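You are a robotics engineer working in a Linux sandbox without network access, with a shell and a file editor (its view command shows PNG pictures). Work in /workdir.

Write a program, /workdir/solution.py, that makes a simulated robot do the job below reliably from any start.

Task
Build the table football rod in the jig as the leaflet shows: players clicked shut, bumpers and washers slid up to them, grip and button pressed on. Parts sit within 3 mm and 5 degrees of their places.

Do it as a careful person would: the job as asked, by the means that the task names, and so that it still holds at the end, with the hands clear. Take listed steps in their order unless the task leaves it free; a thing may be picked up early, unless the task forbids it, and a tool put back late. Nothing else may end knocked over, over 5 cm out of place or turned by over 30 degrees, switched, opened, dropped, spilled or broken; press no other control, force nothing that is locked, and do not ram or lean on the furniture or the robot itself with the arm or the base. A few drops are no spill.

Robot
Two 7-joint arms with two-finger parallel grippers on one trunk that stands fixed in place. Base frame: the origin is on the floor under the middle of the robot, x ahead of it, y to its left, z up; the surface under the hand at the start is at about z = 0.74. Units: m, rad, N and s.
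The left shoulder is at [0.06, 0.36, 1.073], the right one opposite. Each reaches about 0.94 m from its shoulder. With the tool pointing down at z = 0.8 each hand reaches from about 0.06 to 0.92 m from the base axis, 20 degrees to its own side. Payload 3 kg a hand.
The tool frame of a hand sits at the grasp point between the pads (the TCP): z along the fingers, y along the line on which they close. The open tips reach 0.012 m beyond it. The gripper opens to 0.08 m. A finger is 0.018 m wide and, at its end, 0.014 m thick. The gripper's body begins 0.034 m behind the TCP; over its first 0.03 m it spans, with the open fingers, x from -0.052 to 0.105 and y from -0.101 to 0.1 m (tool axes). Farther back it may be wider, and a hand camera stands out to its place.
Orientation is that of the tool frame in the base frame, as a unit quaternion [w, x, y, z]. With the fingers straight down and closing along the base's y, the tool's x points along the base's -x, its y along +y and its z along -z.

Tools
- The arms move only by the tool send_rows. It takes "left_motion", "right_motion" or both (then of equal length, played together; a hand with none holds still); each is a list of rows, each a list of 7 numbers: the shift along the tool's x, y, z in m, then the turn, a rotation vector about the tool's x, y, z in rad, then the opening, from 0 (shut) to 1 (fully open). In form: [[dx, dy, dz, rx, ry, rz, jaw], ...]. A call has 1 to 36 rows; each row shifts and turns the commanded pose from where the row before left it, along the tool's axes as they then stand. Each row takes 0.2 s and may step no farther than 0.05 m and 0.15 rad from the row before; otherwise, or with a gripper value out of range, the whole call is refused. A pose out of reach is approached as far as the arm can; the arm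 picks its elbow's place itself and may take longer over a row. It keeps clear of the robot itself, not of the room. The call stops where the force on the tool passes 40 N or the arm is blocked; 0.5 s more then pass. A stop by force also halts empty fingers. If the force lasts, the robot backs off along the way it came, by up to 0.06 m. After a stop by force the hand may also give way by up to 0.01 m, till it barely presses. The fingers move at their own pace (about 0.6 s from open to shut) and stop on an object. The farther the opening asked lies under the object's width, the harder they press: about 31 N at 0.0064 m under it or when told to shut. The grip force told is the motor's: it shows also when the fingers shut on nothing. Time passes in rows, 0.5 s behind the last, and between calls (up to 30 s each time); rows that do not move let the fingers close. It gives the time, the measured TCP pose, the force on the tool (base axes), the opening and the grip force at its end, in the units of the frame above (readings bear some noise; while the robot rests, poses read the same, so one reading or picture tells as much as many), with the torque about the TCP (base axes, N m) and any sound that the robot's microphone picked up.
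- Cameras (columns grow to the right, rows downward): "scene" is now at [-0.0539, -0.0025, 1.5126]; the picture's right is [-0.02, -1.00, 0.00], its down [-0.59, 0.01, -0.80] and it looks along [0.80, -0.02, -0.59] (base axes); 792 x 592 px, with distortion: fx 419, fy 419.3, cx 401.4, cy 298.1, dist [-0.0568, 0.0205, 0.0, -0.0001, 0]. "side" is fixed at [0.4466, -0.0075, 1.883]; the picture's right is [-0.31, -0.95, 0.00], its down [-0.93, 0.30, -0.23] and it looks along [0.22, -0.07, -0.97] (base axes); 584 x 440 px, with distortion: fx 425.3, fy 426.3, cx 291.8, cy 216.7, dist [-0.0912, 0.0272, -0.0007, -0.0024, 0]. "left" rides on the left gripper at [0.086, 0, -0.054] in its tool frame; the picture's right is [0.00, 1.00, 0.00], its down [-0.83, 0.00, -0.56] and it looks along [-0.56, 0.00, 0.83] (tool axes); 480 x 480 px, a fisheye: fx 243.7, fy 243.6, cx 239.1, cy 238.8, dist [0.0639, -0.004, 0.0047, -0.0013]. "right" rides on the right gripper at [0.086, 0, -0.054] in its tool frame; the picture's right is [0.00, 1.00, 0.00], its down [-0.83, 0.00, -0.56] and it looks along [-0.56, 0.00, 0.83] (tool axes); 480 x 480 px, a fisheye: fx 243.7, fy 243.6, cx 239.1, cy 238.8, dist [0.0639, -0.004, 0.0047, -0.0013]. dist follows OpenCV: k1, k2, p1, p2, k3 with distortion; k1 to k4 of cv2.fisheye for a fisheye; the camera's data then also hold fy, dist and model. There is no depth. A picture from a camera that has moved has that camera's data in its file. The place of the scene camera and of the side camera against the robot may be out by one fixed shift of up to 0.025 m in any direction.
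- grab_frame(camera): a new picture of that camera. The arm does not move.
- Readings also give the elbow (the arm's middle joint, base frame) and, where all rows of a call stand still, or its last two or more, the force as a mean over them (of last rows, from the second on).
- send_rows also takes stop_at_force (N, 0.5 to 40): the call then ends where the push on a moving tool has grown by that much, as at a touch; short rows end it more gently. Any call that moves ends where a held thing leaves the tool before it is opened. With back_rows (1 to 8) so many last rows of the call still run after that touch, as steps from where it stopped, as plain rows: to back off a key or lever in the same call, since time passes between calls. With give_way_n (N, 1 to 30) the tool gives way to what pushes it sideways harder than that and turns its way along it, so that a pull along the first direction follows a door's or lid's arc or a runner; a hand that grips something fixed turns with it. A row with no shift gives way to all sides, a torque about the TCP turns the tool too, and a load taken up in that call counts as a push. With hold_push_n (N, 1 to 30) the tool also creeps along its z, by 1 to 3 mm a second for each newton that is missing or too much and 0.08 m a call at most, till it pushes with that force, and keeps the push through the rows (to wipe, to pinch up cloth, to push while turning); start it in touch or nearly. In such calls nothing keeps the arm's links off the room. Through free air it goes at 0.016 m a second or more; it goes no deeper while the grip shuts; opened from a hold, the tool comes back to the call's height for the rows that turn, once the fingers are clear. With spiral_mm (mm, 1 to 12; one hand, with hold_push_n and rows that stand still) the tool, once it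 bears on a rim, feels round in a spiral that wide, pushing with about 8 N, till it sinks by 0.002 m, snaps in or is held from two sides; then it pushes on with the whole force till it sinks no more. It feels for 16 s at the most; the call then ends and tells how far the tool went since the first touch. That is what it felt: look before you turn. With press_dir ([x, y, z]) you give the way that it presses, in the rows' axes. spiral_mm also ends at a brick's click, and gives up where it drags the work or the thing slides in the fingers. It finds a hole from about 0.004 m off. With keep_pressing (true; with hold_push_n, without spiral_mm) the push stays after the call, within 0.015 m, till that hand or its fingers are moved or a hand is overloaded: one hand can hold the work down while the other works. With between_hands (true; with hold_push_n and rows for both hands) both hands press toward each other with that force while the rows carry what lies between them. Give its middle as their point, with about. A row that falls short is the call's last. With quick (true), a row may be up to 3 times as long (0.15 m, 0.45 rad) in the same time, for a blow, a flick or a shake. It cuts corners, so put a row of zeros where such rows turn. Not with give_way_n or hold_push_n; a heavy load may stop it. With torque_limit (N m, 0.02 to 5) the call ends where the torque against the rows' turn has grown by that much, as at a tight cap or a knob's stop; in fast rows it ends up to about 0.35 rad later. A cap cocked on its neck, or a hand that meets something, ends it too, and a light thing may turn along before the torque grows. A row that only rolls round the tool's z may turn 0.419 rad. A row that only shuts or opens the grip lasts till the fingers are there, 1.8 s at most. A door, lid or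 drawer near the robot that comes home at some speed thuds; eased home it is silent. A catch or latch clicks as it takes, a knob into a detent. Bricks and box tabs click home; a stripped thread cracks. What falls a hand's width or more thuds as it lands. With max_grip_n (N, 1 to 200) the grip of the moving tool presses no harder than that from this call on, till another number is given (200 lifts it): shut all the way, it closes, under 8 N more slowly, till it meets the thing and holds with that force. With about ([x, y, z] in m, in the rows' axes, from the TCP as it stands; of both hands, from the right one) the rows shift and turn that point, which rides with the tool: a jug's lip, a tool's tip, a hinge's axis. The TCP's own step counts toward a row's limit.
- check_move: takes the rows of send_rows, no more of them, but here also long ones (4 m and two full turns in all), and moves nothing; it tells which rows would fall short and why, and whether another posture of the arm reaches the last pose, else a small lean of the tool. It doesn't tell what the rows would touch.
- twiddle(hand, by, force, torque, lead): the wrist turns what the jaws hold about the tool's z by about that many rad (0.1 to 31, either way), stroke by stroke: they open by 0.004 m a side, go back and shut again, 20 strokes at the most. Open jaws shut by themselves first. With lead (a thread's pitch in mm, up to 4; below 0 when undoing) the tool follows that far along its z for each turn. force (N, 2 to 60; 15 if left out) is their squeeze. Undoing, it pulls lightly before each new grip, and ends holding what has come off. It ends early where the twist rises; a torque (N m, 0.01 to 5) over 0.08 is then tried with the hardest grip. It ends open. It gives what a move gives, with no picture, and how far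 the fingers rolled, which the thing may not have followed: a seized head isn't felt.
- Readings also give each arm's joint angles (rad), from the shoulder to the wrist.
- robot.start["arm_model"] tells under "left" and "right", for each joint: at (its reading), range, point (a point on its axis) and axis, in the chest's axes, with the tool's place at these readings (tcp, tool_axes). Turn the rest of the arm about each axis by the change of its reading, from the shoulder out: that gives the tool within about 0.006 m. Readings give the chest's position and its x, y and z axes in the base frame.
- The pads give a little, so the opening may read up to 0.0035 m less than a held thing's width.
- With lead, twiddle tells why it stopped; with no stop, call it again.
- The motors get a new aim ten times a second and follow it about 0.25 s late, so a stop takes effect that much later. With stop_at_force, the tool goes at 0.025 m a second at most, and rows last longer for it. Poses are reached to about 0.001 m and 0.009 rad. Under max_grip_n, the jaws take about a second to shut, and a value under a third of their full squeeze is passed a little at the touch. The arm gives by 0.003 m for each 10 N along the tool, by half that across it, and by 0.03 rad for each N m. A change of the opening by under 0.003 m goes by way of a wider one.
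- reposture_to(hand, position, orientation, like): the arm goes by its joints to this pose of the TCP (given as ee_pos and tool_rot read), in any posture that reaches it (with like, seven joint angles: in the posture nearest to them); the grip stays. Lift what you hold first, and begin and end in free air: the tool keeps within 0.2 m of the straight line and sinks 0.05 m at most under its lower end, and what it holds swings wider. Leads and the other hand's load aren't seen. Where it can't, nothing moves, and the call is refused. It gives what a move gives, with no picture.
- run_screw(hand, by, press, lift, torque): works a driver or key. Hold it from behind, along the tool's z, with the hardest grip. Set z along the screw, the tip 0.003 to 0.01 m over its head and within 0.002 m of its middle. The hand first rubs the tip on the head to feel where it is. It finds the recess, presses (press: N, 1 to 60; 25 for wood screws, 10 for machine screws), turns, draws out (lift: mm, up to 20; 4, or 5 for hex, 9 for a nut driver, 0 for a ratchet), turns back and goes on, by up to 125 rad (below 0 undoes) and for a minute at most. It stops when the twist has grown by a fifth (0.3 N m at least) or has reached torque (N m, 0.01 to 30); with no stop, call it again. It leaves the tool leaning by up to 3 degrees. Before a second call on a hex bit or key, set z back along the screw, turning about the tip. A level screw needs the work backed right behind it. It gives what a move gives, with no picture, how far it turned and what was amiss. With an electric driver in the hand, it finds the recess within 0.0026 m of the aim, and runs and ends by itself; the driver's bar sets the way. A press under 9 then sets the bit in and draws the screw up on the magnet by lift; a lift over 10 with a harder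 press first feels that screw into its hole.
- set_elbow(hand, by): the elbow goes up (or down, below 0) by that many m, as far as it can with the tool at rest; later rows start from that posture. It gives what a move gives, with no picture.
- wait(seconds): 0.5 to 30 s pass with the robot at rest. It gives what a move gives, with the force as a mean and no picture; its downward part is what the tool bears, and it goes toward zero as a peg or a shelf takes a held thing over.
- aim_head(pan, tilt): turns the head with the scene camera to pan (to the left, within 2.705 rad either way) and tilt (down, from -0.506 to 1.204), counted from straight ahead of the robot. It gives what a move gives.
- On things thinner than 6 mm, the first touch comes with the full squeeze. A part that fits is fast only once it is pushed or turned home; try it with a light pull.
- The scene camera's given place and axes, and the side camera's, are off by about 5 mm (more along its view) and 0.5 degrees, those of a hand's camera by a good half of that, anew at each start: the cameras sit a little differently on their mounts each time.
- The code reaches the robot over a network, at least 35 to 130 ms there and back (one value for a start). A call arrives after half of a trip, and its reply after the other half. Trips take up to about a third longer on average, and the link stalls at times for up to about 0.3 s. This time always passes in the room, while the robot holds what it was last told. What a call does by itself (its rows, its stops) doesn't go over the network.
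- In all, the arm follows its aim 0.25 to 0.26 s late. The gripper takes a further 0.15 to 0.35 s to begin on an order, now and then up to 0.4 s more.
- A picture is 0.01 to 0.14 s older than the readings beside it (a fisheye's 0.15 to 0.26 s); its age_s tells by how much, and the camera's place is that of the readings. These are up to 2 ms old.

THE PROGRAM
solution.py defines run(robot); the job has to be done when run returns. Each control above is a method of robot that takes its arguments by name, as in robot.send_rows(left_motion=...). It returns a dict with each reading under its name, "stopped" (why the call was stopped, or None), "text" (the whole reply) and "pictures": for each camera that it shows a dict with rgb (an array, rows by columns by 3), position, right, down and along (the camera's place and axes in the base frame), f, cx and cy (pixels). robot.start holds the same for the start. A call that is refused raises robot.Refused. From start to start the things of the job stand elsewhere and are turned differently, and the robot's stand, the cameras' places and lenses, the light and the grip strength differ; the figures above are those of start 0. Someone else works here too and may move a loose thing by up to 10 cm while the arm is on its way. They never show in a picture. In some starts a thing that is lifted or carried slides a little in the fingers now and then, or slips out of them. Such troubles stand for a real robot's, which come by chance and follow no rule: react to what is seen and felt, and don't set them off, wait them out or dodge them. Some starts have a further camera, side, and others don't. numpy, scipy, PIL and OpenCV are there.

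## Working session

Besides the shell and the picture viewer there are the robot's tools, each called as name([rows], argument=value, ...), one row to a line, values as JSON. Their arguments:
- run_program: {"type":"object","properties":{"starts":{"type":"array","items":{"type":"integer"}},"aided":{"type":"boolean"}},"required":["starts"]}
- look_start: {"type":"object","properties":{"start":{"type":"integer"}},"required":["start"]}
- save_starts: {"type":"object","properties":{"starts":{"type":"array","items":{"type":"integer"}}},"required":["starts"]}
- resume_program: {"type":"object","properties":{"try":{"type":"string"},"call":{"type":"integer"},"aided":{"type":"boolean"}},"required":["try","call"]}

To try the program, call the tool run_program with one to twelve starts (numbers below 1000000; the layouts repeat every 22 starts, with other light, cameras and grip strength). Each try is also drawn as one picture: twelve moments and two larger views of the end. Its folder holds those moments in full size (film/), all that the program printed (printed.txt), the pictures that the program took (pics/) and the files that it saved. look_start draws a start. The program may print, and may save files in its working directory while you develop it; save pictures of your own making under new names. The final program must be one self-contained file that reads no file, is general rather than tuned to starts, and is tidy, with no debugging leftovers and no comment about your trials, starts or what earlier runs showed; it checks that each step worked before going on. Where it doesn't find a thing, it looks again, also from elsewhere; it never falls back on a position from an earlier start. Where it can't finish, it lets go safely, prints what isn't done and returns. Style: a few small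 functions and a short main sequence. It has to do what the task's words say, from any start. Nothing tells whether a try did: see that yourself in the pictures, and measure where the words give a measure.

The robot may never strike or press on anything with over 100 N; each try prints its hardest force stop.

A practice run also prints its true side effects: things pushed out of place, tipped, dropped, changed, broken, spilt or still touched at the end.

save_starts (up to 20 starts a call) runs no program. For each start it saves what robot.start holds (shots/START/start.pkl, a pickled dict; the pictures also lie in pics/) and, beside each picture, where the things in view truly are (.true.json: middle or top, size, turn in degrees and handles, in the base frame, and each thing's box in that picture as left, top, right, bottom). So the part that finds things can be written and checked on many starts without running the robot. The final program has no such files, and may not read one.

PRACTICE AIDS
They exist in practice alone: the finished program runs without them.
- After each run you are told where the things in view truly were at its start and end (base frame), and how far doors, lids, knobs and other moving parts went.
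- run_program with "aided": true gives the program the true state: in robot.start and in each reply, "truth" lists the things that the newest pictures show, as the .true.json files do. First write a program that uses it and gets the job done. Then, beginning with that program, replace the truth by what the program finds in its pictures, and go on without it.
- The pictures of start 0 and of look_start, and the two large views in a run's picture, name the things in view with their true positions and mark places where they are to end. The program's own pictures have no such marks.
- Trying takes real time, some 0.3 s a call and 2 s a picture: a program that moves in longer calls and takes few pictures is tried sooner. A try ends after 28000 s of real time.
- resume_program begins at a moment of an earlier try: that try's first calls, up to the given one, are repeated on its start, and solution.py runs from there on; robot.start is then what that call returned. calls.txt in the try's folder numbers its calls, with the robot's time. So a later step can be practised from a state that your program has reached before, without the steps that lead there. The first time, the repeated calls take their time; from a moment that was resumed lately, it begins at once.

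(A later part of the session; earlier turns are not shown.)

```bash
cd /workdir && cat src/e_bench.py src/f_job.py
```

```text
# ---------------------------------------------------------------- the bench

LOOKOUTS = [[(700, 170, 1000, 0), (700, 500, 1000, 0)], [(750, 100, 950, -150), (740, 420, 950, -150), (620, 40, 930, 0), (620, 330, 930, 0)]]
NEST_VIEWS = (0, 25, 0, 90), (50, 16, 15, 60), (-70, 0, -15, 60), (-130, 20, 20, 70), (-180, 5, 0, 50)


class Part:
    """A part as last seen. Once it is mounted it has a seat, and is neither searched for nor lifted again."""

    def __init__(self, kind, T):
        self.kind, self.pose, self.seat, self.snapped = kind, T, None, False


class Bench:
    """The arms, the jig and the parts."""

    def __init__(self, robot):
        self.arms = self.right, self.left = Arm(robot, 'right'), Arm(robot, 'left')
        self.jig, self.parts, self.views, self.bare = None, [], [], None

    def loose(self, kind):
        return [part for part in self.parts if part.kind is kind and part.seat is None]

    def mounted_at(self, seat):
        return next((part for part in self.parts if part.seat is seat), None)

    def others(self, part=None):
        lying = [p for p in self.parts if p is not part and all(p is not arm.load for arm in self.arms)]
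        return [(p.kind, p.pose if p.seat is None else p.seat) for p in lying]

    def relief(self, without=None, later=()):
        return Relief(self.jig, [*self.others(without), *later])

    def is_bare(self, points):
        """Whether the last survey showed the table, or a shell lying on it, at all these points."""
        x, y = np.clip((points[:, :2] - [400, -900]) / 5 + 0.5, 0, [119, 359]).astype(int).T
        return self.bare[x, y].all()

    def rested(self, kind, T):
        """A measured pose, made exact where the part plainly lies flat on the table or along the jig."""
        if kind is ROD and abs(wrap(heading(T) - heading(self.jig))) < 8:
            return pose(T[:3, 3], Z * heading(self.jig))
        level = pose((*T[:2, 3], self.jig[2, 3] - 46.5), Z * heading(T))
        return level if kind in SHELLS and close(T, level, 3.5, 3) else T

    def travel(self, goals):
        """Takes hands to their goals, high enough over everything, after parking the other hand."""
        for arm in self.arms:
            if arm not in goals and not close(arm.aim, parked(arm), 30, 30):
                self.glide({arm: parked(arm)})
        self.glide(goals)

    def glide(self, goals):
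        rise = 0
        for arm, path in leg({arm: arm.aim for arm in goals}, goals, 15).items():
            if self.jig is not None and not close(raised(arm.aim, (goals[arm] - arm.aim)[2, 3]), goals[arm], 8, 8):
                points = np.vstack([gripper(arm.width), apply(arm.held, underside(arm.load.kind)) if arm.load else gripper(arm.opening)])
                rise = max(rise, self.relief().overlap(np.vstack([apply(T, points) for T in [arm.aim] + path])) + (15 if arm.load else 35))
        detour = [{arm: raised(arm.aim, rise) for arm in goals}, {arm: raised(goal, rise) for arm, goal in goals.items()}]
        go(*detour[:2 * int(rise > 0)], goals, rest=1)

    def look_round(self, lookouts):
        """Pictures of the table from both hands, which take turns in the middle."""
        views = []
        for pair in zip(lookouts, lookouts[::-1]):
            self.travel({arm: hand(x, y * arm.side, z, yaw * arm.side) for arm, (x, y, z, yaw) in zip(self.arms, pair)})
            views += [View(arm) for arm in self.arms]
        return views

    def find_jig(self):
        """Finds the jig, and from close views of its nests also how the cameras sit on the hands."""
        for lookouts in LOOKOUTS:
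            self.views += self.look_round(lookouts)
            for T in search(JIG, self.views, 740, 1):
                self.jig, views = pose(T[:3, 3], Z * heading(T)), []
                for arm, (yaw, lean, roll, back) in itertools.product(self.arms, NEST_VIEWS):
                    nest = self.jig @ shift(-25, 170 * arm.side, -13) @ spin(X, roll * arm.side)
                    self.travel({arm: nest @ hand(yaw=yaw * arm.side, lean=lean) @ shift(z=-back)})
                    views.append(View(arm))
                self.jig, share = fit(jig_outline, views, self.jig, [10, 10, 10, 0.02, 0.02, 2], (12, 9, 6, 4, 3, 2, 2, 2), calibrate=self.arms)
                if share > 0.6:
                    return self.take_stock()
        raise Trouble('the jig was not found')

    def take_stock(self):
        """Finds the loose parts in the survey's pictures. A part that has not moved keeps its closer measurement."""
        def is_still_there(part):
            score, T = verify(part.kind, self.views, part.pose)
            return score and close(T, part.pose, 4, 5)

        table = self.jig[2, 3] - 53
        self.parts = [part for part in self.parts if part.seat is not None or is_still_there(part)]
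        for kind, count in KIT.items():
            missing = count - sum(part.kind is kind for part in self.parts)
            self.parts += [Part(kind, self.rested(kind, T)) for T in search(kind, self.views, table, missing, self.others())]
        cells = np.moveaxis(np.mgrid[400:1000:5, -900:900:5, table:table + 1], 0, -1)[:, :, 0]
        self.bare = np.any([view.shades_at(cells)[BLUE] > 0.3 for view in self.views]
                           + [inside(kind, T, cells, 15) for kind, T in self.others() if kind in SHELLS], 0)

    def survey(self):
        """Looks over the whole table, and again from elsewhere if a part is missing."""
        self.views = []
        for lookouts in LOOKOUTS:
            self.views += self.look_round(lookouts)
            self.take_stock()
            if len(self.parts) == sum(KIT.values()):
                return

    def locate(self, part, views):
        """Measures a part in close pictures. Returns whether it showed in them."""
        kind, on_rod = part.kind, part.seat is not None and part.kind not in SHELLS
        tilt, least = 2 if kind in SHELLS else 0.3, kind.least * (0.7 if on_rod else 1)
        T, share = refit(kind, views, part.pose, [1, 5, 0.3, 0.3, 0.3, 1] if on_rod else [5, 5, 4, tilt, tilt, 0.05 if kind is ROD else 6])
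        if share < least or fit(kind.outline, views[-1:], T, [0.1] * 6, (2,))[1] < 0.75 * least:
            return False
        part.pose = self.rested(kind, T)
        return True


def parked(arm):
    return hand(470, 460 * arm.side, 1000)


# ---------------------------------------------------------------- handling parts

def take(bench, part, tools, width):
    """Lowers the open hands to their tool poses, grips a part of this width and lifts it a little."""
    above = {arm: raised(tool, 25) for arm, tool in tools.items()}
    bench.travel(above)
    settle(above)
    move({arm: raised(arm.aim, -25) for arm in tools}, step=4, stop_at_force=6)
    if any((arm.pose - tool)[2, 3] > 3.5 for arm, tool in tools.items()):
        raise Trouble(f'the fingers met something on the way to the {part.kind.name}')
    settle(tools, 0.8)
    set_jaws(tools, 0)
    if not all(-4 < arm.width - width < 0.8 for arm in tools):
        raise Trouble(f'the fingers did not close on the {part.kind.name}')
    for arm, tool in tools.items():
        centred = shift(y=-(inv(arm.pose) @ tool)[1, 3])
        arm.load, arm.held, arm.snapped = part, centred @ inv(arm.pose) @ part.pose, False
    go({arm: raised(arm.aim, 25) for arm in tools}, step=8, stop_at_force=20)


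def slide(bench, part, hop):
    """Presses the shut fingers on a shell and draws it over the table."""
    arm, tool = hop.arm, hop.start @ hop.grasp.tool
    bench.travel({arm: raised(tool, 8)})
    move({arm: raised(tool, -4)}, step=2, stop_at_force=2)
    play(leg({arm: arm.aim}, {arm: moved(arm.aim, (hop.end - hop.start)[:3, 3])}, 6), hold_push_n=4, press_dir=(-arm.aim[2, :3]).tolist())
    part.pose = moved(part.pose, (arm.pose - tool)[:3, 3] * [1, 1, 0])
    go({arm: raised(arm.aim, 25)})


def measure_in_hand(arm):
    """Measures how the load sits in the fingers. A round part that shows poorly is left to the sense of touch."""
    view, kind = View(arm), arm.load.kind
    slack = [4, 0.5, 4, 1, 5, 1] if kind in SHELLS or kind is ROD else [1.5, 0.5, 4, 1, 2, 1]
    T, share = refit(kind, [view], view.tool @ arm.held, slack, view.tool[:3, :3])
    if share > 0.75 * kind.least:
        arm.held = inv(view.tool) @ T
    elif kind in SHELLS:
        raise Trouble(f'the {kind.name} has slipped in the fingers')


def lower(arms, goal, force=5):
    """Lowers the load to a pose until it bears. Returns how far above that pose it stopped."""
    tools = {arm: raised(goal @ inv(arm.held), 11) for arm in arms}
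    go(tools, step=10)
    settle(tools)
    move({arm: raised(arm.aim, -15) for arm in arms}, step=2, stop_at_force=force)
    return max(((arm.pose @ arm.held) - goal)[2, 3] for arm in arms)


def let_go(arms, opening):
    """Opens the fingers and lifts them clear."""
    for arm in arms:
        if arm.load:
            arm.load.pose, arm.load = arm.pose @ arm.held, None
    set_jaws(arms, opening)
    go({arm: raised(arm.aim, 25) for arm in arms}, step=10, rest=1)


def advance(bench, part, path, later=()):
    """Closes in on a part, looking and planning anew on the way, and makes its next hop.

    A hop to a place on the table is completed. The last hop is returned with the part still in the hand.
    """
    views = []
    for height in 70, 25:
        hop, last = route(bench, part, path, later)
        hop.arm.opening = hop.grasp.opening
        bench.travel({hop.arm: raised(hop.start @ hop.grasp.tool, height)})
        views.append(View(hop.arm))
        if not bench.locate(part, views):
            raise Trouble(f'the {part.kind.name} is not where it was')
    hop, last = route(bench, part, path, later)
    hop.arm.opening, part.pose = hop.grasp.opening, hop.start
    if last and later:
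        return hop
    if not hop.grasp.width:
        return slide(bench, part, hop)
    take(bench, part, {hop.arm: hop.start @ hop.grasp.tool}, hop.grasp.width)
    if last:
        return hop
    bench.travel({hop.arm: raised(hop.end @ inv(hop.arm.held), 30)})
    measure_in_hand(hop.arm)
    if lower([hop.arm], hop.end) > 6:
        raise Trouble(f'something is in the way of the {part.kind.name}')
    let_go([hop.arm], hop.grasp.opening)
    part.pose = bench.rested(part.kind, part.pose)
    return None


def handiest(bench, kind, path):
    """The loose part of a kind that is easiest to bring to a seat."""
    def effort(part):
        try:
            hop, last = route(bench, part, path)
        except Trouble:
            return np.inf
        return hop.cost + 10 * (not last) + norm((part.pose - path[-1])[:3, 3]) / 100

    if not bench.loose(kind):
        raise Trouble(f'no {kind.name} is to be seen')
    return min(bench.loose(kind), key=effort)


def fetch(bench, part, path):
    """Gets a part into a hand that can take it along the path into its seat."""
    for _ in range(5):
        hop = advance(bench, part, path)
        if hop:
            return hop
    raise Trouble(f'the {part.kind.name} cannot be gripped properly')


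def is_seated(bench, arm, part, seat):
    """Looks at a part from where the hand is and from higher up. Returns whether it shows close to its seat."""
    views = [View(arm)]
    go({arm: raised(arm.aim, 35)}, rest=1)
    part.pose = seat
    return bench.locate(part, views + [View(arm)]) and close(part.pose, seat, 3 if part.seat is None else 8, 3.5)


def recover(bench):
    """Puts down what is still held, near where it was taken, and lifts the hands clear."""
    carriers = [arm for arm in bench.arms if arm.load and arm.width > 5]
    if carriers:
        goal = carriers[0].load.pose
        try:
            if not close(carriers[0].pose @ carriers[0].held, goal, 6, 10):
                bench.travel({arm: raised(goal @ inv(arm.held), 25) for arm in carriers})
                lower(carriers, goal)
        except Trouble as trouble:
            print(f'While putting the {carriers[0].load.kind.name} back: {trouble}')
    for arm in bench.arms:
        arm.opening, arm.load = max(arm.opening, min(arm.width + 14, 80)), None
    play({arm: [arm.aim] * 6 for arm in bench.arms})
    move({arm: raised(arm.aim, max(950 - arm.aim[2, 3], 0)) for arm in bench.arms}, step=15)


# ---------------------------------------------------------------- the leaflet's steps

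def press_shut(arm, opening):
    """Presses on the striped shell under the hand with the shut fingertips."""
    start = arm.aim
    set_jaws([arm], 0)
    move({arm: raised(start, -55)}, step=3, stop_at_force=15)
    go({arm: start})
    arm.opening = opening


def seat_shell(bench, kind, seat):
    """Lays a pegged shell into its nest, or snaps a striped one onto it."""
    if bench.mounted_at(seat):
        return
    part = handiest(bench, kind, [seat])
    hop = fetch(bench, part, [seat])
    arm = hop.arm
    bench.travel({arm: raised(seat @ inv(arm.held), 30)})
    measure_in_hand(arm)
    if not bench.relief().admits(arm, raised(seat, 2) @ inv(arm.held), hop.grasp.opening):
        raise Trouble(f'the {kind.name} has slid too far in the fingers')
    if lower([arm], seat) > 2 or kind is STRIPED and not arm.snapped:
        play({arm: [arm.aim] * 3}, hold_push_n=10 if kind is STRIPED else 4, spiral_mm=3, press_dir=(-arm.aim[2, :3]).tolist())
    part.seat = seat if arm.snapped else None
    let_go([arm], hop.grasp.opening)
    if not is_seated(bench, arm, part, seat) and not arm.snapped:
        raise Trouble(f'the {kind.name} has not gone home')
    part.seat = seat
    if kind is STRIPED and not arm.snapped:
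        press_shut(arm, hop.grasp.opening)


def clear_rod_ends(bench, seats):
    """Moves striped shells out of places where the gripper will have no room once the rod is in."""
    later = [(ROD, rod_seat(bench))] + [(STRIPED, raised(seat, -13)) for seat in seats]
    for part in bench.loose(STRIPED):
        for _ in range(4):
            if not route(bench, part, seats[1:2], later)[1]:
                advance(bench, part, seats[1:2], later)


def rod_seat(bench):
    return bench.jig @ shift(y=-345)


def rod_grasp(bench, arm, rod):
    """The most upright way for an arm to hold its end of the rod, at both ends of the rod's way."""
    relief = bench.relief(rod)
    for lean, pitch in sorted(itertools.product(range(10, 40, 5), (0, 10, 20)), key=sum):
        grasp = shift(y=327 + 302 * arm.side) @ spin(Y, -lean) @ spin(X, -pitch * arm.side) @ hand(0, 0, 2, -90 * arm.side)
        if all(relief.admits(arm, T @ grasp, 30) for T in (rod.pose, rod_seat(bench))):
            return grasp
    raise Trouble('there is no room to grip the rod')


def seat_rod(bench):
    """Lifts the rod with both hands and lays it into the shells, the pegs in its holes."""
    if not bench.loose(ROD):
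        raise Trouble('the rod is not to be seen')
    rod, seat, arms, views = bench.loose(ROD)[0], rod_seat(bench), bench.arms, []
    grasps = {arm: rod_grasp(bench, arm, rod) for arm in arms}
    bench.right.opening = bench.left.opening = 30
    for height in 70, 25:
        bench.travel({arm: raised(rod.pose @ grasps[arm], height) for arm in arms})
        views.append(View(bench.right))
        if not bench.locate(rod, views):
            raise Trouble('the rod is not where it was')
    take(bench, rod, {arm: rod.pose @ grasps[arm] for arm in arms}, 14)
    bench.travel({arm: raised(seat @ inv(arm.held), 25) for arm in arms})
    taken = bench.right.held
    measure_in_hand(bench.right)
    slid = shift(y=(inv(taken) @ bench.right.held)[1, 3])
    bench.right.held, bench.left.held = taken @ slid, bench.left.held @ slid
    if lower(arms, seat, 6) > 2.5:
        raise Trouble('the pegs have not found the holes in the rod')
    let_go(arms, 30)
    if not is_seated(bench, bench.right, rod, seat):
        raise Trouble('the rod does not lie in the shells')
    rod.seat = seat


def thread(arm, entry, seat):
    """Slides the load over the rod's end and on to its seat, feeling for the way where it sticks. Returns how far it got."""
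    way, snaps = seat[:3, 1], arm.load.kind in PRESSED
    length, got = (seat - entry)[:3, 3] @ way, [0.0]

    def arrived():
        got.append((arm.pose @ arm.held - entry)[:3, 3] @ way)
        return arm.snapped or arm.width < 5 or got[-1] > length - 3 and not snaps

    settle({arm: entry @ inv(arm.held)})
    while len(got) < 5 or got[-1] > got[-5] + 3:
        move({arm: moved(arm.aim, way * (length + 5 * snaps - got[-1]))}, step=4, stop_at_force=5)
        if arrived():
            break
        play({arm: [arm.aim] * 3}, hold_push_n=10 if snaps else 6, spiral_mm=5, press_dir=(way @ arm.aim[:3, :3]).tolist())
        if arrived():
            break
    return got[-1]


def put_on(bench, kind, entry, seat):
    """Fetches a round part and threads it onto the rod."""
    part = handiest(bench, kind, [entry, seat])
    hop = fetch(bench, part, [entry, seat])
    arm, rolled = hop.arm, inv(seat) @ hop.end
    for _ in range(3):
        bench.travel({arm: entry @ rolled @ inv(arm.held)})
        measure_in_hand(arm)
        got = thread(arm, entry @ rolled, hop.end)
        if arm.snapped or got > 14:
            part.seat, part.snapped = seat, arm.snapped
            let_go([arm], 46)
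            return part
        if arm.width < 5:
            break
        go({arm: moved(arm.aim, -got * seat[:3, 1])}, step=4, stop_at_force=15)
    raise Trouble(f'the {kind.name} does not go onto the rod')


def shortfall(part):
    """How far a round part on the rod is from its seat."""
    return -(inv(part.seat) @ part.pose)[1, 3]


def fork(bench, part):
    """The hop on which the fingers, forked round the rod, come up behind a round part and follow it to its seat."""
    grasp = Grasp(0, shift(y=part.kind.low[1] - 9.5) @ hand(0, 0, 4, 90), 0, 10 if part.kind is BUTTON else 19, False)
    path = [part.seat @ shift(y=-max(shortfall(part), 0) - 7), part.seat]
    hops = holds(Relief(bench.jig, []), [(arm, grasp) for arm in bench.arms], part.kind, path)
    if not hops:
        raise Trouble(f'the {part.kind.name} is out of reach')
    return hops[0]


def push_home(bench, part, beyond):
    """Pushes a round part along the rod until it bears or is so far beyond its seat."""
    _, arm, grasp, start, end = fork(bench, part)
    arm.opening, arm.snapped, goal = grasp.opening, False, end @ shift(y=beyond) @ grasp.tool
    bench.travel({arm: raised(start @ grasp.tool, 25)})
    settle({arm: raised(start @ grasp.tool, 25)})
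    go({arm: raised(arm.aim, -25)}, step=5, stop_at_force=5)
    if not move({arm: arm.aim @ inv(start @ grasp.tool) @ goal}, step=3, stop_at_force=20 if part.kind in PRESSED else 5):
        settle({arm: goal})
    part.pose, part.snapped = arm.pose @ inv(grasp.tool), part.snapped or arm.snapped
    go({arm: moved(arm.aim, -5 * end[:3, 1])}, step=5)
    let_go([arm], 46)


def seat_round(bench, kind, seat, lead):
    """Puts a bumper, a washer, the grip or the button on from a place lead mm before its seat, and sees it home."""
    entry = seat @ shift(y=-lead)
    part = bench.mounted_at(seat) or put_on(bench, kind, entry, seat)
    if shortfall(part) > 4 or kind in PRESSED and not part.snapped:
        push_home(bench, part, 9 * (kind in PRESSED))
    for tolerance in 1, 1.5, 2, 2.5:
        hop = fork(bench, part)
        hop.arm.opening = 46
        bench.travel({hop.arm: raised(hop.end @ hop.grasp.tool, 25)})
        if not is_seated(bench, hop.arm, part, seat):
            part.pose = entry
            push_home(bench, part, 9)
            if shortfall(part) < -6:
                part.seat = None
                raise Trouble(f'the {kind.name} is not on the rod')
        if shortfall(part) < tolerance:
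            return
        push_home(bench, part, 0)
    raise Trouble(f'the {kind.name} does not go home')


def leaflet(bench):
    """The steps in their order, as (what, function, arguments)."""
    nests = {'right': -170, 'middle': 0, 'left': 170}
    ends = {'right': (bench.jig, 370), 'left': (bench.jig @ spin(Z, 180), 300)}
    tops = {name: bench.jig @ shift(0, y, 6.5) for name, y in nests.items()}
    rings = [(f'{name} {kind.name}', seat_round, kind, end @ shift(0, -place, -0.6), length - place + kind.high[1] + 8)
             for kind, place in ((BUMPER, 199), (WASHER, 214.5)) for name, (end, length) in ends.items()]
    return [*((f'{name} pegged shell', seat_shell, PEGGED, raised(top, -13)) for name, top in tops.items()),
            ('room for the rod', clear_rod_ends, list(tops.values())), ('rod', seat_rod),
            *((f'{name} striped shell', seat_shell, STRIPED, top) for name, top in tops.items()), *rings,
            ('grip', seat_round, GRIP, bench.jig @ shift(y=-373), 53), ('button', seat_round, BUTTON, bench.jig @ shift(y=-427), 16),
            *((f'last check of the {what}', *step) for what, *step in rings[:1:-1])]


def persist(bench, what, step, *arguments):
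    """Does a step. After a trouble it frees the hands, looks over the table and tries again."""
    for attempt in range(6):
        try:
            if attempt:
                bench.survey()
            step(bench, *arguments)
            return True
        except (Trouble, bench.right.robot.Refused) as trouble:
            print(f'{what}: {trouble}')
            recover(bench)
    return False


def run(robot):
    bench = Bench(robot)
    bench.find_jig()
    steps = leaflet(bench)
    while steps and persist(bench, *steps[0]):
        steps.pop(0)
    bench.travel({arm: parked(arm) for arm in bench.arms})
    print('Not done: ' + ', '.join(step[0] for step in steps) if steps else 'The rod is built.')
```

```bash
cd /workdir && cat dev/log.py; cat dev/build.sh dev/show.sh; for s in 3 5; do echo == $s; sh dev/show.sh 020_start$s button 40 220; done
```

```text
# ---- debug layer (not part of the final program)
import pickle, time as _time
np.set_printoptions(precision=1, suppress=True, linewidth=200)
DBG = False
_views, _log, _calls, _t0 = [0], open('log.txt', 'w'), [0], _time.time()
def vec(T): return np.r_[T[:3, 3], turn_of(T)]
def log(*a): print(*a, file=_log, flush=True)
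_print = print
def print(*a, **k):
    _print(*a, **k)
    if 'file' not in k: log('##', *a)
_view_init = View.__init__
class _Cam:
    def __init__(self, robot): self.robot = robot
    def grab_frame(self, camera):
        self.reply = self.robot.grab_frame(camera=camera); return self.reply
_truth = [None]
def _logged_view(self, arm):
    robot = arm.robot; arm.robot = cam = _Cam(robot)
    _view_init(self, arm); arm.robot = robot; _calls[0] += 1
    pic = dict(cam.reply['pictures'][arm.name])
    for k in (arm.name + '_ee_pos', arm.name + '_tool_rot', arm.name + '_width'): pic[k] = arm.reply[k]
    pic['truth'], pic['hand'], pic['mount'], pic['held'] = cam.reply.get('truth'), arm.name, arm.mount, arm.held
    self.name, self.truth = f'v{_views[0]:03d}', pic['truth']; _views[0] += 1
    pic['rgb'] = cv2.imencode('.png', np.asarray(pic['rgb']))[1]
    pickle.dump(pic, open(self.name + '.pkl', 'wb'))
View.__init__ = _logged_view
_play = play
def play(paths, **o):
    cut = _play(paths, **o); _calls[0] += (len(next(iter(paths.values()))) + 35) // 36
    for a in paths:
        heard = a.reply['text'].partition('heard:')[2].split('\n')[0]
        if cut or o or heard:
            log(f'   c{_calls[0]} t{a.reply["time_s"]:.0f}', a.name[0], a.pose[:3, 3], f'w{a.width:.1f} F', a.force, {k[:6]: v for k, v in o.items() if k != 'press_dir'}, ('STOP' if 'as much as was asked' in cut else cut[:260]) if cut else '', heard[:60])
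    return cut
def _err(kind, T, view):
    if not view.truth: return ''
    c = apply(T, (kind.low + kind.high) / 2); m = [t for t in view.truth if kind.name.split()[0] in t['name']]
    if not m: return 'no truth'
    m = min(m, key=lambda t: norm(np.array(t['centre']) * 1000 - c)); e = c - np.array(m['centre']) * 1000; e[2] += 2.5 * (kind is PEGGED)
    return f'err {e} ' + (f'{wrap(heading(T) - m["yaw"] - 90):.1f}' if kind in SHELLS else '') + f' tilt {m.get("tilt")}'
_refit, _search, _in_search = refit, search, [0]
def refit(kind, views, guess, slack, axes=np.eye(3)):
    T, q = _refit(kind, views, guess, slack, axes)
    if not _in_search[0]:
        log('  fit', kind.name[:6], [v.name for v in views], f'q{q:.2f}', T[:3, 3], 'd', np.r_[(T - guess)[:3, 3] @ axes, turn_of(T @ inv(guess)) @ axes], _err(kind, T, views[-1]))
        pickle.dump((kind.name, [v.name for v in views], guess, slack, axes, T, q), open('fits.pkl', 'ab'))
    return T, q
def search(kind, views, table, count, known=()):
    _in_search[0] = 1; F = _search(kind, views, table, count, known); _in_search[0] = 0
    if count: log('  search', kind.name[:6], views[0].name, len(views), len(F), '/', count, *[np.r_[T[:3, 3], heading(T)].round() for T in F])
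    return F
_verify = verify
def verify(*a):
    was = _in_search[0]; _in_search[0] = 1; r = _verify(*a); _in_search[0] = was; return r
_route, _last = route, [None]
def route(bench, part, path, later=()):
    hop, last = _route(bench, part, path, later); _last[0] = hop, last; return hop, last
def _wrap(name, before=None, after=None):
    f = globals()[name]
    def g(*a, **k):
        if before: before(*a, **k)
        r = f(*a, **k)
        if after: after(r, *a, **k)
        return r
    globals()[name] = g
def _hop(*a):
    if _last[0]:
        h, last = _last[0]; log('  hop', h.arm.name, 'last' if last else 'via', f'cost {h.cost:.1f} open {h.grasp.opening}', h.arm.split(h.start @ h.grasp.tool).round(), '->', h.arm.split(h.end @ h.grasp.tool).round())
_wrap('take', _hop); _wrap('slide', _hop)
_wrap('thread', None, lambda r, a, e, s: log(f'  got {r:.1f} of {norm((s - e)[:3, 3]):.1f}'))
_wrap('lower', None, lambda r, *a: log(f'  gap {r:.1f}'))
_wrap('persist', lambda b, what, *a: log(f'== {what} (call {_calls[0]}, real {_time.time() - _t0:.0f}s)'))
_wrap('leaflet', lambda b: (log('jig', vec(b.jig), *[vec(inv(CAMERA) @ a.mount) for a in b.arms]), pickle.dump((b.jig, {a.name: a.mount for a in b.arms}), open('cal.pkl', 'wb'))))
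_dumps = [0]
def _dump(b, *a):
    pickle.dump(([(p.kind.name, p.pose, p.seat) for p in b.parts], b.bare, [v.name for v in b.views]), open(f'state{_dumps[0]}.pkl', 'wb')); log(f'  state{_dumps[0]}'); _dumps[0] += 1
_wrap('recover', _dump)
#!/bin/sh
cd /workdir; cat src/[a-z]_*.py dev/log.py > solution.py; python3 -m pyflakes solution.py 2>/dev/null; python3 -c "import ast;ast.parse(open('solution.py').read())"
#!/bin/sh
# show.sh run "step" nlines
sed -n "/== $2/,\$p" /workdir/runs/$1/log.txt | grep -v "search.* \([0-9]\) / \1" | sed "s/stopped in row [0-9]* (\w* hand): //; s/; the commanded.*goal//; s/the commanded pose is now the measured one//; s/ tilt 90//; s/it sank and bears again, or is held from two sides/SANK/; s/'//g; s/  */ /g; s/\[ /[/g" | cut -c1-${4:-170} | head -${3:-20}
== 3
== button (call 357, real 1202s)
 fit button [v086] q0.77 [640.7 -200.6 758.9] d [0.1 2.9 -2.3 0.1 0. -1.2] err [-0.3 2.4 -2.1] tilt 94
 fit button [v086, v087] q0.70 [640.9 -201.2 760.1] d [0.2 -0.7 1.3 0.1 0. 1.6] err [-0.2 1.8 -0.9] tilt 94
 hop right last cost 0.2 open 46 [641. -205. 767. 0. 0. -0. 91.] -> [810. -560. 800. 0. -5. 0. 90.]
 c364 t671 r [641.5 -203.4 767.3] w45.7 F [-0.1 -0.3 0.2] {stop_a: 6} 
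 c369 t678 r [640.9 -204.5 791.4] w25.1 F [-0.4 -0.2 -0.2] {stop_a: 20} 
 fit button [v088] q0.61 [809.6 -573.5 793. ] d [0.8 0.1 -1.7 -0. -0.4 0.1] err [-0.4 0.5 1. ] tilt 94
 c375 t687 r [810.7 -564.2 799.6] w25.1 F [-0.4 0.3 -0.1] {stop_a: 5} STOP 
 c376 t705 r [813.1 -557. 804.2] w25.1 F [-1.2 -8.3 -1. ] {hold_p: 10, spiral: 5} 
 c377 t706 r [813.1 -556.8 804.4] w25.1 F [-1.2 -12. -0.8] {stop_a: 5} 
 c378 t722 r [813.6 -553.3 809.7] w25.1 F [1. -8.2 0.2] {hold_p: 10, spiral: 5} 
 c379 t723 r [813.6 -553.6 809.7] w25.1 F [0.3 -6.4 -0.4] {stop_a: 5} 
 c380 t740 r [811.1 -553.6 805.5] w25.1 F [0.6 -7.8 -1.2] {hold_p: 10, spiral: 5} 
 c381 t741 r [810.5 -554.7 804.5] w25.1 F [0.7 -2.1 -1.1] {stop_a: 5} STOP 
 c382 t758 r [810.7 -553.3 798.3] w25.1 F [0.9 -8.3 0.5] {hold_p: 10, spiral: 5} 
 got 21.8 of 16.0
 c389 t770 r [809.4 -580.2 797.8] w10.2 F [0.2 0.6 0. ] {stop_a: 5} 
 c390 t772 r [807.9 -567. 797.3] w10.2 F [0. -4.3 0.3] {stop_a: 20} snap
 fit button [v089, v090] q0.03 [811.1 -547. 793.4] d [0.6 9.8 0. -0. -0. 0.1] err [-9.9 -1. -5.6] 
 c403 t787 r [809.6 -596.7 797.7] w10.3 F [0. 0.3 -0.3] {stop_a: 5} 
 c404 t790 r [810. -564.2 797.7] w10.3 F [0.7 -0.7 0.5] {stop_a: 20} 
## button: the button is not on the rod
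 state1
## button: there is no room to handle the button
 state2
## button: there is no room to handle the button
 state3
## button: there is no room to handle the button
 state4
## button: there is no room to handle the button
 state5
## button: there is no room to handle the button
 state6
## Not done: button, last check of the left washer, last check of the right washer
== 5
== button (call 494, real 1408s)
 fit button [v119] q0.77 [641.6 -200.8 758.7] d [-0.6 2.5 -1.6 0.1 -0. -0.4] err [0.6 2.2 -2.3] tilt 94
 fit button [v119, v120] q0.72 [641.2 -201.4 760.2] d [-0.4 -0.6 1.5 0.1 -0. -0.6] err [0.3 1.6 -0.8] tilt 94
 hop right last cost 0.2 open 46 [641. -205. 767. 0. -0. 0. 89.] -> [810. -560. 800. -0. -5. 0. 90.]
 c501 t872 r [641.3 -205. 766.5] w46.2 F [-0.1 0.3 0.2] {stop_a: 6} 
 c503 t876 r [641.2 -204.9 791.8] w25.5 F [-0.2 -0.4 -0.8] {stop_a: 20} 
 fit button [v121] q0.61 [810.2 -574.4 796.1] d [0.8 -0.2 -1.7 0. 0. -0.3] err [0.2 0.6 0.1] tilt 94
 c507 t884 r [810. -557.8 798.7] w25.5 F [-0.1 -1.8 -0.3] {stop_a: 5} STOP 
 c508 t886 r [810.5 -557.8 799.1] w25.4 F [0.9 -1.6 -0.8] {hold_p: 10, spiral: 5} SANK; 
 c509 t887 r [810.2 -558. 799.2] w25.4 F [-0.5 -1.9 -0.8] {stop_a: 5} STOP 
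 c510 t890 r [810.5 -558. 798.7] w25.4 F [0.2 -3.2 0.8] {hold_p: 10, spiral: 5} SANK; 
 c511 t892 r [810.3 -557.6 798.8] w25.4 F [-0.2 -1.9 0.2] {stop_a: 5} STOP 
 c512 t894 r [811.8 -557.6 798.5] w25.4 F [-2.2 -2.4 0.8] {hold_p: 10, spiral: 5} SANK; 
 got 17.6 of 16.0
 c517 t903 r [810.1 -579.1 796.9] w9.1 F [-0.5 0.3 -0.6] {stop_a: 5} 
 c518 t905 r [810.5 -562.6 796.4] w9.1 F [0.8 0.1 0.4] {stop_a: 20} 
 fit button [v122, v123] q0.48 [810.8 -544.1 793.5] d [0.4 12.5 0.2 0. -0. -0.2] err [-124.2 79.9 43.5] tilt 180
 c532 t920 r [810.1 -595.7 797.6] w10.0 F [0.3 -0.7 -0.5] {stop_a: 5} 
 c533 t924 r [810.1 -563.2 797.6] w10.0 F [0.2 0.3 -0.2] {stop_a: 20} 
## button: the button is not on the rod
 state5
## button: there is no room to handle the button
 state6
## button: there is no room to handle the button
 state7
## button: there is no room to handle the button
 state8
## button: there is no room to handle the button
 state9
## button: there is no room to handle the button
 state10
## Not done: button, last check of the left washer, last check of the right washer
```

View /workdir/start0/pics/000_scene.png

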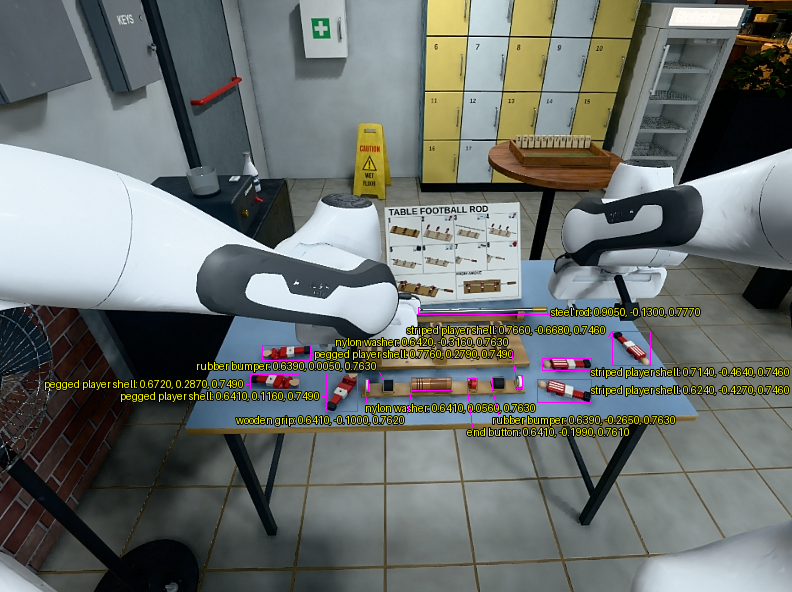

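```bash
cd /workdir && for r in 019_start2 020_start0 020_start9 020_start14 020_start8 020_start6 020_start4; do echo == $r; sh dev/show.sh $r button 22 200 | grep -v "no room\|state"; done; ls runs | tail -30
```

```text
== 019_start2
== button (call 410, real 1281s)
 fit button [v099] q0.77 [641.2 -201. 759.4] d [0.2 2.3 -3.1 0.1 -0. -2.7] err [0.3 2. -1.6] tilt 94
 fit button [v099, v100] q0.75 [641.2 -201.7 760.7] d [0. -0.7 1.3 0.1 -0. 0.7] err [0.3 1.3 -0.3] tilt 94
 hop right last cost 0.8 open 46 [641. -205. 766. 0. -0. 0. 89.] -> [810. -558. 798. 0. 0. -0. 90.]
 c418 t743 r [641.6 -205.8 764.2] w45.9 F [0.3 -0.5 0.3] {stop_a: 6} 
## button: the fingers did not close on the button
 fit button [v105] q0.80 [641.2 -200.9 759.1] d [-0.1 0.7 -1.6 0.1 -0. -0.3] err [0.2 2.1 -1.9] tilt 94
 fit button [v105, v106] q0.74 [641.1 -201.9 760.8] d [-0. -1. 1.8 0.1 -0. 0.4] err [0.2 1.1 -0.1] tilt 94
 hop right last cost 0.8 open 46 [641. -205. 766. 0. -0. 0. 89.] -> [810. -558. 798. 0. 0. -0. 90.]
 c437 t787 r [641.2 -205.1 766.3] w45.5 F [0.2 0.3 -0.5] {stop_a: 6} 
 c439 t790 r [640.2 -205.1 766.4] w27.8 F [0.7 -0.4 -0.3] {stop_a: 20} STOP 
## button: the force on the tool changed by as much as was asked; the commanded pose now lies on the rows line, as far along as the tool got
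 c440 t791 r [640.2 -205.1 766.5] w27.8 F [3.2 0.8 0. ] {} the force on the tool passed its limit at 40 N (the readings are from after the stop); 
## While putting the button back: the force on the tool passed its limit at 40 N (the readings are from after the stop); 
 fit button [v111] q0.75 [639.4 -201.7 760.1] d [-1.8 0.2 -0.8 0.1 -0. 0. ] err [0.4 1.3 -0.9] tilt 94
 fit button [v111, v112] q0.77 [639.3 -202. 760.7] d [-0. -0.2 0.6 0.1 -0. -0.3] err [0.4 1. -0.3] tilt 94
 hop right last cost 0.8 open 46 [639. -206. 766. 1. -0. 0. 89.] -> [810. -558. 798. 0. 0. -0. 90.]
 c458 t829 r [640.7 -205.8 766.8] w46.0 F [0.1 -0.3 0. ] {stop_a: 6} 
 c460 t833 r [641.6 -205.4 791.6] w25.5 F [0.3 -0.1 -0.7] {stop_a: 20} 
 fit button [v113] q0.70 [808.5 -571.5 792.5] d [-0. -0.2 -0.5 0. -1.2 -0.3] err [0.5 1.5 -0.4] tilt 95
== 020_start0
== button (call 425, real 1255s)
 fit button [v096] q0.82 [641.1 -200.6 758.3] d [-0. 2.8 -2.3 0.1 -0. -0.9] err [0.2 2.4 -2.7] tilt 94
 fit button [v096, v097] q0.76 [641. -201.5 760. ] d [-0.1 -0.9 1.7 0.1 -0. -0.2] err [0.1 1.5 -0.9] tilt 94
 hop right last cost 0.2 open 46 [641. -205. 767. 0. -0. 0. 89.] -> [810. -560. 800. 0. -5. 0. 90.]
 c432 t748 r [641.2 -205. 766.7] w46.0 F [-0.2 -0.2 0.4] {stop_a: 6} 
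 c434 t752 r [641.6 -206. 791. ] w25.7 F [1.1 -1. -0.3] {stop_a: 20} 
 fit button [v098] q0.57 [810.5 -573.9 796.2] d [2.2 0.1 -3.1 -0. 0.9 -0.1] err [-0.5 -0.9 2.1] tilt 94
 c440 t762 r [809.5 -557.8 797.7] w25.4 F [-0.7 -0.2 0.5] {stop_a: 5} STOP snap
 got 16.2 of 16.0
 fit button [v099, v100] q0.82 [809.9 -554.5 792.8] d [-0.4 2.2 -0.2 0. 0. 0.1] err [-0.1 0.5 -0.2] 
== last check of the left washer (call 446, real 1305s)
 fit washer [v101, v102] q0.49 [809.8 89.3 792.4] d [-0.6 4.5 -0.1 0.1 -0. -0.6] err [-0.2 0.3 0.4] 
 c454 t782 l [809.8 109.7 796. ] w19.5 F [0.5 -0.6 -1.5] {stop_a: 5} 
 c455 t784 l [809.2 98.3 795.5] w19.5 F [0.6 1. 0.5] {stop_a: 5} 
 fit washer [v103, v104] q0.49 [810.7 86.2 792.8] d [0.2 1.3 0.2 0.1 0. 0.1] err [0.7 1.2 0.8] 
== last check of the right washer (call 463, real 1337s)
 fit washer [v105, v106] q0.64 [809.3 -345.4 792.7] d [-1.1 -1.2 0.3 -0.2 -0. 0.4] err [-0.7 -0.4 0.7] 
 c472 t807 r [809.4 -365.5 795.4] w18.3 F [-0.5 -0.3 0.6] {stop_a: 5} 
 c473 t808 r [809.7 -357.2 795.6] w18.3 F [-0.1 0.2 -1. ] {stop_a: 5} 
 fit washer [v107, v108] q0.64 [809.5 -344.3 792.5] d [-0.9 -0.1 0.1 -0.2 -0. 0.4] err [-0.5 -0.3 0.5] 
## The rod is built.
== 020_start9
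== button (call 432, real 1229s)
 fit button [v094] q0.82 [640.9 -0.3 757.8] d [-0.2 1.9 -4.1 0.1 0. -0. ] err [-0.2 2.7 -3.2] tilt 94
 fit button [v094, v095] q0.76 [640.9 -1.3 759.5] d [0. -1. 1.7 0.1 0. -0.3] err [-0.1 1.7 -1.5] tilt 94
 hop right last cost 0.0 open 46 [641. -5. 766. 0. 0. -0. 90.] -> [810. -361. 800. 0. 0. -0. 90.]
 c440 t749 r [640.6 -3.9 765.8] w45.7 F [-0.5 0.3 -0.9] {stop_a: 6} 
## button: the fingers did not close on the button
 fit button [v100] q0.80 [639.2 -0.7 758.5] d [-1.7 0.6 -1. 0.1 -0. -1.7] err [0.3 2.3 -2.5] tilt 94
 fit button [v100, v101] q0.77 [639.3 -1.4 759.8] d [0. -0.7 1.3 0.1 -0. 0.8] err [0.3 1.6 -1.1] tilt 94
 hop right last cost 0.0 open 46 [639. -5. 767. 0. -0. 0. 89.] -> [810. -361. 800. 0. 0. -0. 90.]
 c462 t783 r [639.4 -3.6 767.1] w46.0 F [-0.4 -0.2 0.1] {stop_a: 6} 
 c467 t790 r [639. -5.7 791.7] w25.6 F [-0.1 0.1 0. ] {stop_a: 20} 
 fit button [v102] q0.52 [810. -375. 793.9] d [1.6 0.2 -2.9 -0. -0. 0.2] err [-0. -0. 0.9] tilt 95
 c473 t800 r [810.9 -358.4 797.1] w25.7 F [0. -1.6 0.1] {stop_a: 5} STOP 
 c474 t806 r [807.9 -358.1 795.7] w24.9 F [1.2 -1.6 0.2] {hold_p: 10, spiral: 5} SANK; 
 c475 t807 r [807.6 -358. 795.8] w24.9 F [1.8 -6. 0. ] {stop_a: 5} 
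 c476 t820 r [812.1 -357.9 796.7] w24.9 F [-0.3 -2.6 0.3] {hold_p: 10, spiral: 5} SANK; 
 c477 t821 r [811.6 -357.9 796.4] w24.9 F [0. -1.9 -0.5] {stop_a: 5} STOP 
 c478 t830 r [815.8 -358.3 796.1] w24.9 F [0.2 -2.8 0.5] {hold_p: 10, spiral: 5} SANK; 
 got 16.9 of 16.0
 c485 t841 r [810. -379.3 797.1] w10.5 F [0.7 -0.9 -0.3] {stop_a: 5} 
 c486 t843 r [810.2 -369.8 797.8] w10.6 F [-0.3 -8.9 0.9] {stop_a: 20} snap
== 020_start14
== button (call 492, real 1429s)
 fit button [v109] q0.77 [641. -251.9 759.9] d [-0.2 0.5 -0.3 0.1 -0. -2. ] err [0.1 1.1 -1.1] tilt 94
 fit button [v109, v110] q0.76 [641.1 -252.3 760.7] d [0.1 -0.4 0.8 0.1 -0. 0.7] err [0.1 0.7 -0.3] tilt 94
 hop right last cost 0.8 open 46 [641. -256. 767. 0. -0. 0. 90.] -> [810. -610. 799. 0. -9. 0. 90.]
 c501 t856 r [642. -255.4 768.5] w45.7 F [-0.5 -0.1 0.2] {stop_a: 6} 
 c504 t861 r [640.9 -256.7 792.1] w25.6 F [0.1 0.4 0.9] {stop_a: 20} 
 fit button [v111] q0.59 [808.5 -623.6 795.6] d [0.1 -0. -2.5 0. 0.3 0.2] err [-0.5 -1.6 1.5] tilt 94
 c510 t871 r [810.1 -610.3 798.3] w25.4 F [-1.3 -0.1 0.6] {stop_a: 5} STOP snap
 got 16.0 of 16.0
 fit button [v112, v113] q0.81 [811.1 -604.8 792.8] d [0.6 1.8 0.1 -0.1 -0. 0. ] err [0.1 0.2 -0.2] 
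== last check of the left washer (call 516, real 1476s)
 fit washer [v114, v115] q0.55 [809.5 38.9 792.3] d [-0.4 4. 0.1 0.2 0. 0.1] err [-0.5 -0.1 0.3] 
 c524 t892 l [808.7 59.5 796.7] w18.5 F [-0.8 0.2 -0.1] {stop_a: 5} 
 c525 t894 l [810.2 48.6 797.3] w18.6 F [0.6 0.9 0.4] {stop_a: 5} 
 fit washer [v116, v117] q0.53 [809.7 36. 792.6] d [-0.2 1.1 0.5 0. 0. 0.6] err [-0.3 1. 0.6] 
== last check of the right washer (call 535, real 1520s)
 fit washer [v118, v119] q0.67 [810.4 -395.3 792.2] d [-0. -1.2 -0. -0.2 -0. 0.3] err [0.4 -0.3 0.2] 
 c545 t921 r [811. -417.7 795.5] w19.4 F [-0.7 -0.8 0. ] {stop_a: 5} 
 c546 t923 r [811.5 -410.7 794.2] w19.4 F [-0.3 -0.4 -0.1] {stop_a: 5} 
 fit washer [v120, v121] q0.64 [810.5 -394.5 792.3] d [0.2 -0.4 0.1 -0.2 -0. 0.1] err [-0.5 -0.5 0.3] 
## The rod is built.
== 020_start8
== button (call 405, real 1156s)
 fit button [v087] q0.80 [641. -201.3 759.6] d [-0.7 1.6 -1.3 0.1 -0. -2.3] err [0.1 1.7 -1.4] tilt 94
 fit button [v087, v088] q0.78 [641. -201.6 760.1] d [0. -0.3 0.4 0.1 -0. 0.2] err [0.1 1.4 -0.9] tilt 94
 hop right last cost 0.2 open 46 [641. -205. 767. 0. -0. 0. 89.] -> [810. -560. 800. -0. -5. 0. 90.]
 c414 t702 r [640.2 -205.2 764.8] w45.7 F [0.7 -1.3 0. ] {stop_a: 6} 
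 c419 t709 r [640.8 -205.8 792. ] w25.3 F [-0.3 -0.4 0. ] {stop_a: 20} 
 fit button [v089] q0.55 [809. -571.5 794.1] d [1.3 0.1 -2.1 0. 0.1 0.2] err [0. 0.5 0.1] tilt 94
 c425 t719 r [810.1 -558.4 798.1] w25.3 F [-0.5 -1. -2. ] {stop_a: 5} STOP 
 c426 t730 r [806.2 -558.2 798.1] w25.2 F [3.2 -2.3 -1.8] {hold_p: 10, spiral: 5} SANK; 
 c427 t731 r [806.5 -558.2 797.6] w25.2 F [1.9 -1.8 -1.5] {stop_a: 5} STOP 
 c428 t733 r [807.1 -558.3 798. ] w25.2 F [0.2 -1.8 -0.2] {hold_p: 10, spiral: 5} SANK; 
 c429 t734 r [807.3 -558.2 798. ] w25.2 F [-0.3 -1.2 -0.1] {stop_a: 5} STOP snap
 got 17.0 of 16.0
 c430 t736 r [807.3 -558.2 798. ] w46.2 F [-0.2 0.2 0.4] {} pop
 fit button [v090, v091] q0.47 [809. -545.1 793.3] d [-1.4 11.8 0.1 0. 0. 0.3] err [117.9 -144.1 43.3] tilt 40
 c438 t745 r [810. -596.4 796.3] w10.3 F [1. 0.1 0. ] {stop_a: 5} 
 c439 t748 r [809.4 -564.1 797.5] w10.3 F [-0.9 -0.1 0. ] {stop_a: 20} 
## button: the button is not on the rod
 fit button [v096] q0.52 [690.8 -394.4 753.6] d [-0.4 0.6 2. 0. -0. 2.9] err [-0.1 6.6 3.6] tilt 40
 fit button [v096, v097] q0.45 [690.8 -394.6 754.1] d [0. -0.1 0.5 0. -0. 0.6] err [-0.1 6.4 4.1] tilt 40
## button: the button is not where it was
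== 020_start6
== button (call 379, real 1024s)
 fit button [v083] q0.82 [641.2 -200.7 758.6] d [-1.5 2.8 -1.9 0.1 -0. 0.4] err [0.2 2.3 -2.4] tilt 94
 fit button [v083, v084] q0.77 [641.1 -201.4 759.8] d [-0.1 -0.7 1.2 0.1 -0. -0.2] err [0.1 1.6 -1.2] tilt 94
 hop right last cost 0.2 open 46 [641. -205. 767. 0. -0. 0. 89.] -> [810. -560. 800. 0. -5. 0. 90.]
 c388 t633 r [641.2 -204. 767.3] w45.7 F [0.1 -0.1 0. ] {stop_a: 6} 
## button: the fingers did not close on the button
 fit button [v089] q0.80 [639.5 -200.2 758.5] d [-1.5 1.2 -1.3 0.1 -0. 0.6] err [0.5 1.8 -2.5] tilt 94
 fit button [v089, v090] q0.78 [639.4 -201. 759.7] d [-0.1 -0.8 1.3 0.1 -0. -0.6] err [0.4 1. -1.2] tilt 94
 hop right last cost 0.2 open 46 [639. -205. 767. 0. -0. 0. 90.] -> [810. -560. 800. 0. -5. 0. 90.]
 c409 t665 r [638.7 -204.3 766.3] w46.0 F [0.9 0.2 0.2] {stop_a: 6} 
## button: the fingers did not close on the button
 fit button [v095] q0.77 [639.6 -200.6 758.8] d [0.2 0.4 -0.9 0.1 0. 1.2] err [0.5 1.4 -2.1] tilt 94
 fit button [v095, v096] q0.75 [639.5 -201. 759.8] d [-0.1 -0.4 0.9 0.1 -0. -1.5] err [0.5 1. -1.2] tilt 94
 hop right last cost 0.2 open 46 [639. -205. 767. 1. -0. 0. 89.] -> [810. -560. 800. 0. -5. 0. 90.]
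 c426 t692 r [639.5 -205.4 766.1] w46.2 F [0.7 0.8 -0.2] {stop_a: 6} 
## button: the fingers did not close on the button
 fit button [v101] q0.77 [639.5 -200.2 758.5] d [0. 0.8 -1.3 0.1 -0. 1. ] err [0.5 1.8 -2.5] tilt 94
 fit button [v101, v102] q0.77 [639.5 -200.8 759.4] d [-0. -0.6 0.9 0.1 -0. -0.8] err [0.5 1.2 -1.5] tilt 94
 hop right last cost 0.2 open 46 [639. -204. 766. 1. -0. 0. 90.] -> [810. -560. 800. 0. -5. 0. 90.]
== 020_start4
== button (call 494, real 1409s)
 fit button [v112] q0.80 [640.9 -201. 759.9] d [-0.4 3.1 -3. 0.1 -0. -2.1] err [0. 2. -1.1] tilt 94
 fit button [v112, v113] q0.77 [640.9 -201.3 760.6] d [-0. -0.3 0.7 0.1 -0. 0.3] err [-0. 1.7 -0.4] tilt 94
 hop right last cost 0.2 open 46 [641. -205. 767. 0. -0. 0. 89.] -> [809. -560. 801. -0. -5. 0. 90.]
 c501 t843 r [641.4 -203.9 767. ] w45.8 F [0. 0.7 -0.2] {stop_a: 6} 
 c504 t848 r [641.6 -204. 791.5] w25.7 F [-0.1 -0.4 0.1] {stop_a: 20} 
 fit button [v114] q0.59 [811.7 -574.5 797.6] d [1.1 0.1 -2. 0. -0.1 -0.4] err [-0.3 0.5 0.6] tilt 94
 c510 t857 r [808.6 -558.5 797.8] w25.7 F [0.8 -0.3 0.3] {stop_a: 5} STOP 
 c511 t879 r [806.5 -496.2 803.4] w25.7 F [-0.3 -1.6 -0.1] {hold_p: 10, spiral: 5} SANK; 
 c512 t882 r [806.2 -555.3 802.2] w25.7 F [0.3 -1. -0.1] {stop_a: 5} 
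 c513 t890 r [807.5 -483.4 803.4] w25.7 F [-0.4 -1. -0.2] {hold_p: 10, spiral: 5} SANK; 
 c514 t895 r [807.3 -553.4 804.4] w25.7 F [0.1 -0.4 -0.4] {stop_a: 5} 
 c515 t908 r [807.9 -473.3 803.3] w25.7 F [0.3 0.1 -0.8] {hold_p: 10, spiral: 5} 
 c516 t913 r [806. -552.7 804. ] w25.7 F [0. 0. -0.2] {stop_a: 5} 
 c517 t925 r [807.2 -472.6 804.1] w25.7 F [0.3 -0.8 -1.2] {hold_p: 10, spiral: 5} 
 c518 t930 r [805.5 -553.8 804.5] w25.7 F [0.4 -0.5 -0.6] {stop_a: 5} 
 c519 t943 r [805.7 -473.3 804.4] w25.7 F [-0.8 -0.6 -0.9] {hold_p: 10, spiral: 5} 
 got 101.8 of 16.0
 c526 t954 r [809.2 -581.3 797. ] w9.0 F [-0.3 0.1 0.6] {stop_a: 5} 
 c527 t955 r [809.4 -565.6 797.6] w9.0 F [1. -0.9 -1. ] {stop_a: 20} 
 fit button [v115, v116] q0.00 [809.8 -557. 794.1] d [0. 0. 0. -0. -0. -0.] err [82.8 -121. 44.1] tilt 180
 c542 t972 r [810.5 -595.3 798.6] w9.9 F [-0.1 0.2 -0.2] {stop_a: 5} 
012_start0
013_start0
014_start12
014_start21
014_start3
014_start7
014_start8
014_start9
015_start1
016_start1
016_start21
016_start7
017_start1
017_start21
017_start7
018_start14
018_start2
018_start9
019_start0
019_start14
019_start2
019_start9
020_start0
020_start14
020_start3
020_start4
020_start5
020_start6
020_start8
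020_start9
```

```bash
cd /workdir && ls runs/020_start5 | grep -v "^v[0-9]" ; cat runs/020_start5/printed.txt | tail -40; sed -n 1,5p runs/020_start5/calls.txt; grep -n "" runs/020_start5/calls.txt | sed -n 495,520p | cut -c1-200
```

```text
cal.pkl
calls.txt
film
film.png
fits.pkl
log.txt
pics
printed.txt
solution.py
state0.pkl
state1.pkl
state10.pkl
state2.pkl
state3.pkl
state4.pkl
state5.pkl
state6.pkl
state7.pkl
state8.pkl
state9.pkl
right striped shell: the striped shell has slipped in the fingers
right striped shell: the striped shell has slipped in the fingers
right striped shell: the striped shell has slipped in the fingers
right striped shell: the striped shell has slipped in the fingers
right striped shell: the striped shell has slipped in the fingers
button: the button is not on the rod
button: there is no room to handle the button
button: there is no room to handle the button
button: there is no room to handle the button
button: there is no room to handle the button
button: there is no room to handle the button
Not done: button, last check of the left washer, last check of the right washer
1 3.2 s send_rows
2 3.3 s grab_frame
3 3.4 s grab_frame
4 6.2 s send_rows
5 6.3 s grab_frame
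495:495 865.8 s grab_frame
496:496 867.3 s send_rows
497:497 867.4 s grab_frame
498:498 868.8 s send_rows
499:499 869.8 s send_rows
500:500 871.9 s send_rows
501:501 874.1 s send_rows
502:502 875.9 s send_rows
503:503 880.3 s send_rows
504:504 880.3 s grab_frame
505:505 881.4 s send_rows
506:506 883.5 s send_rows
507:507 886.1 s send_rows
508:508 887.2 s send_rows
509:509 890.4 s send_rows
510:510 891.5 s send_rows
511:511 894.4 s send_rows
512:512 896.5 s send_rows
513:513 898.1 s send_rows
514:514 900.1 s send_rows
515:515 901.1 s send_rows
516:516 903.0 s send_rows
517:517 905.0 s send_rows
518:518 906.0 s send_rows
519:519 906.9 s send_rows
520:520 907.9 s send_rows
```

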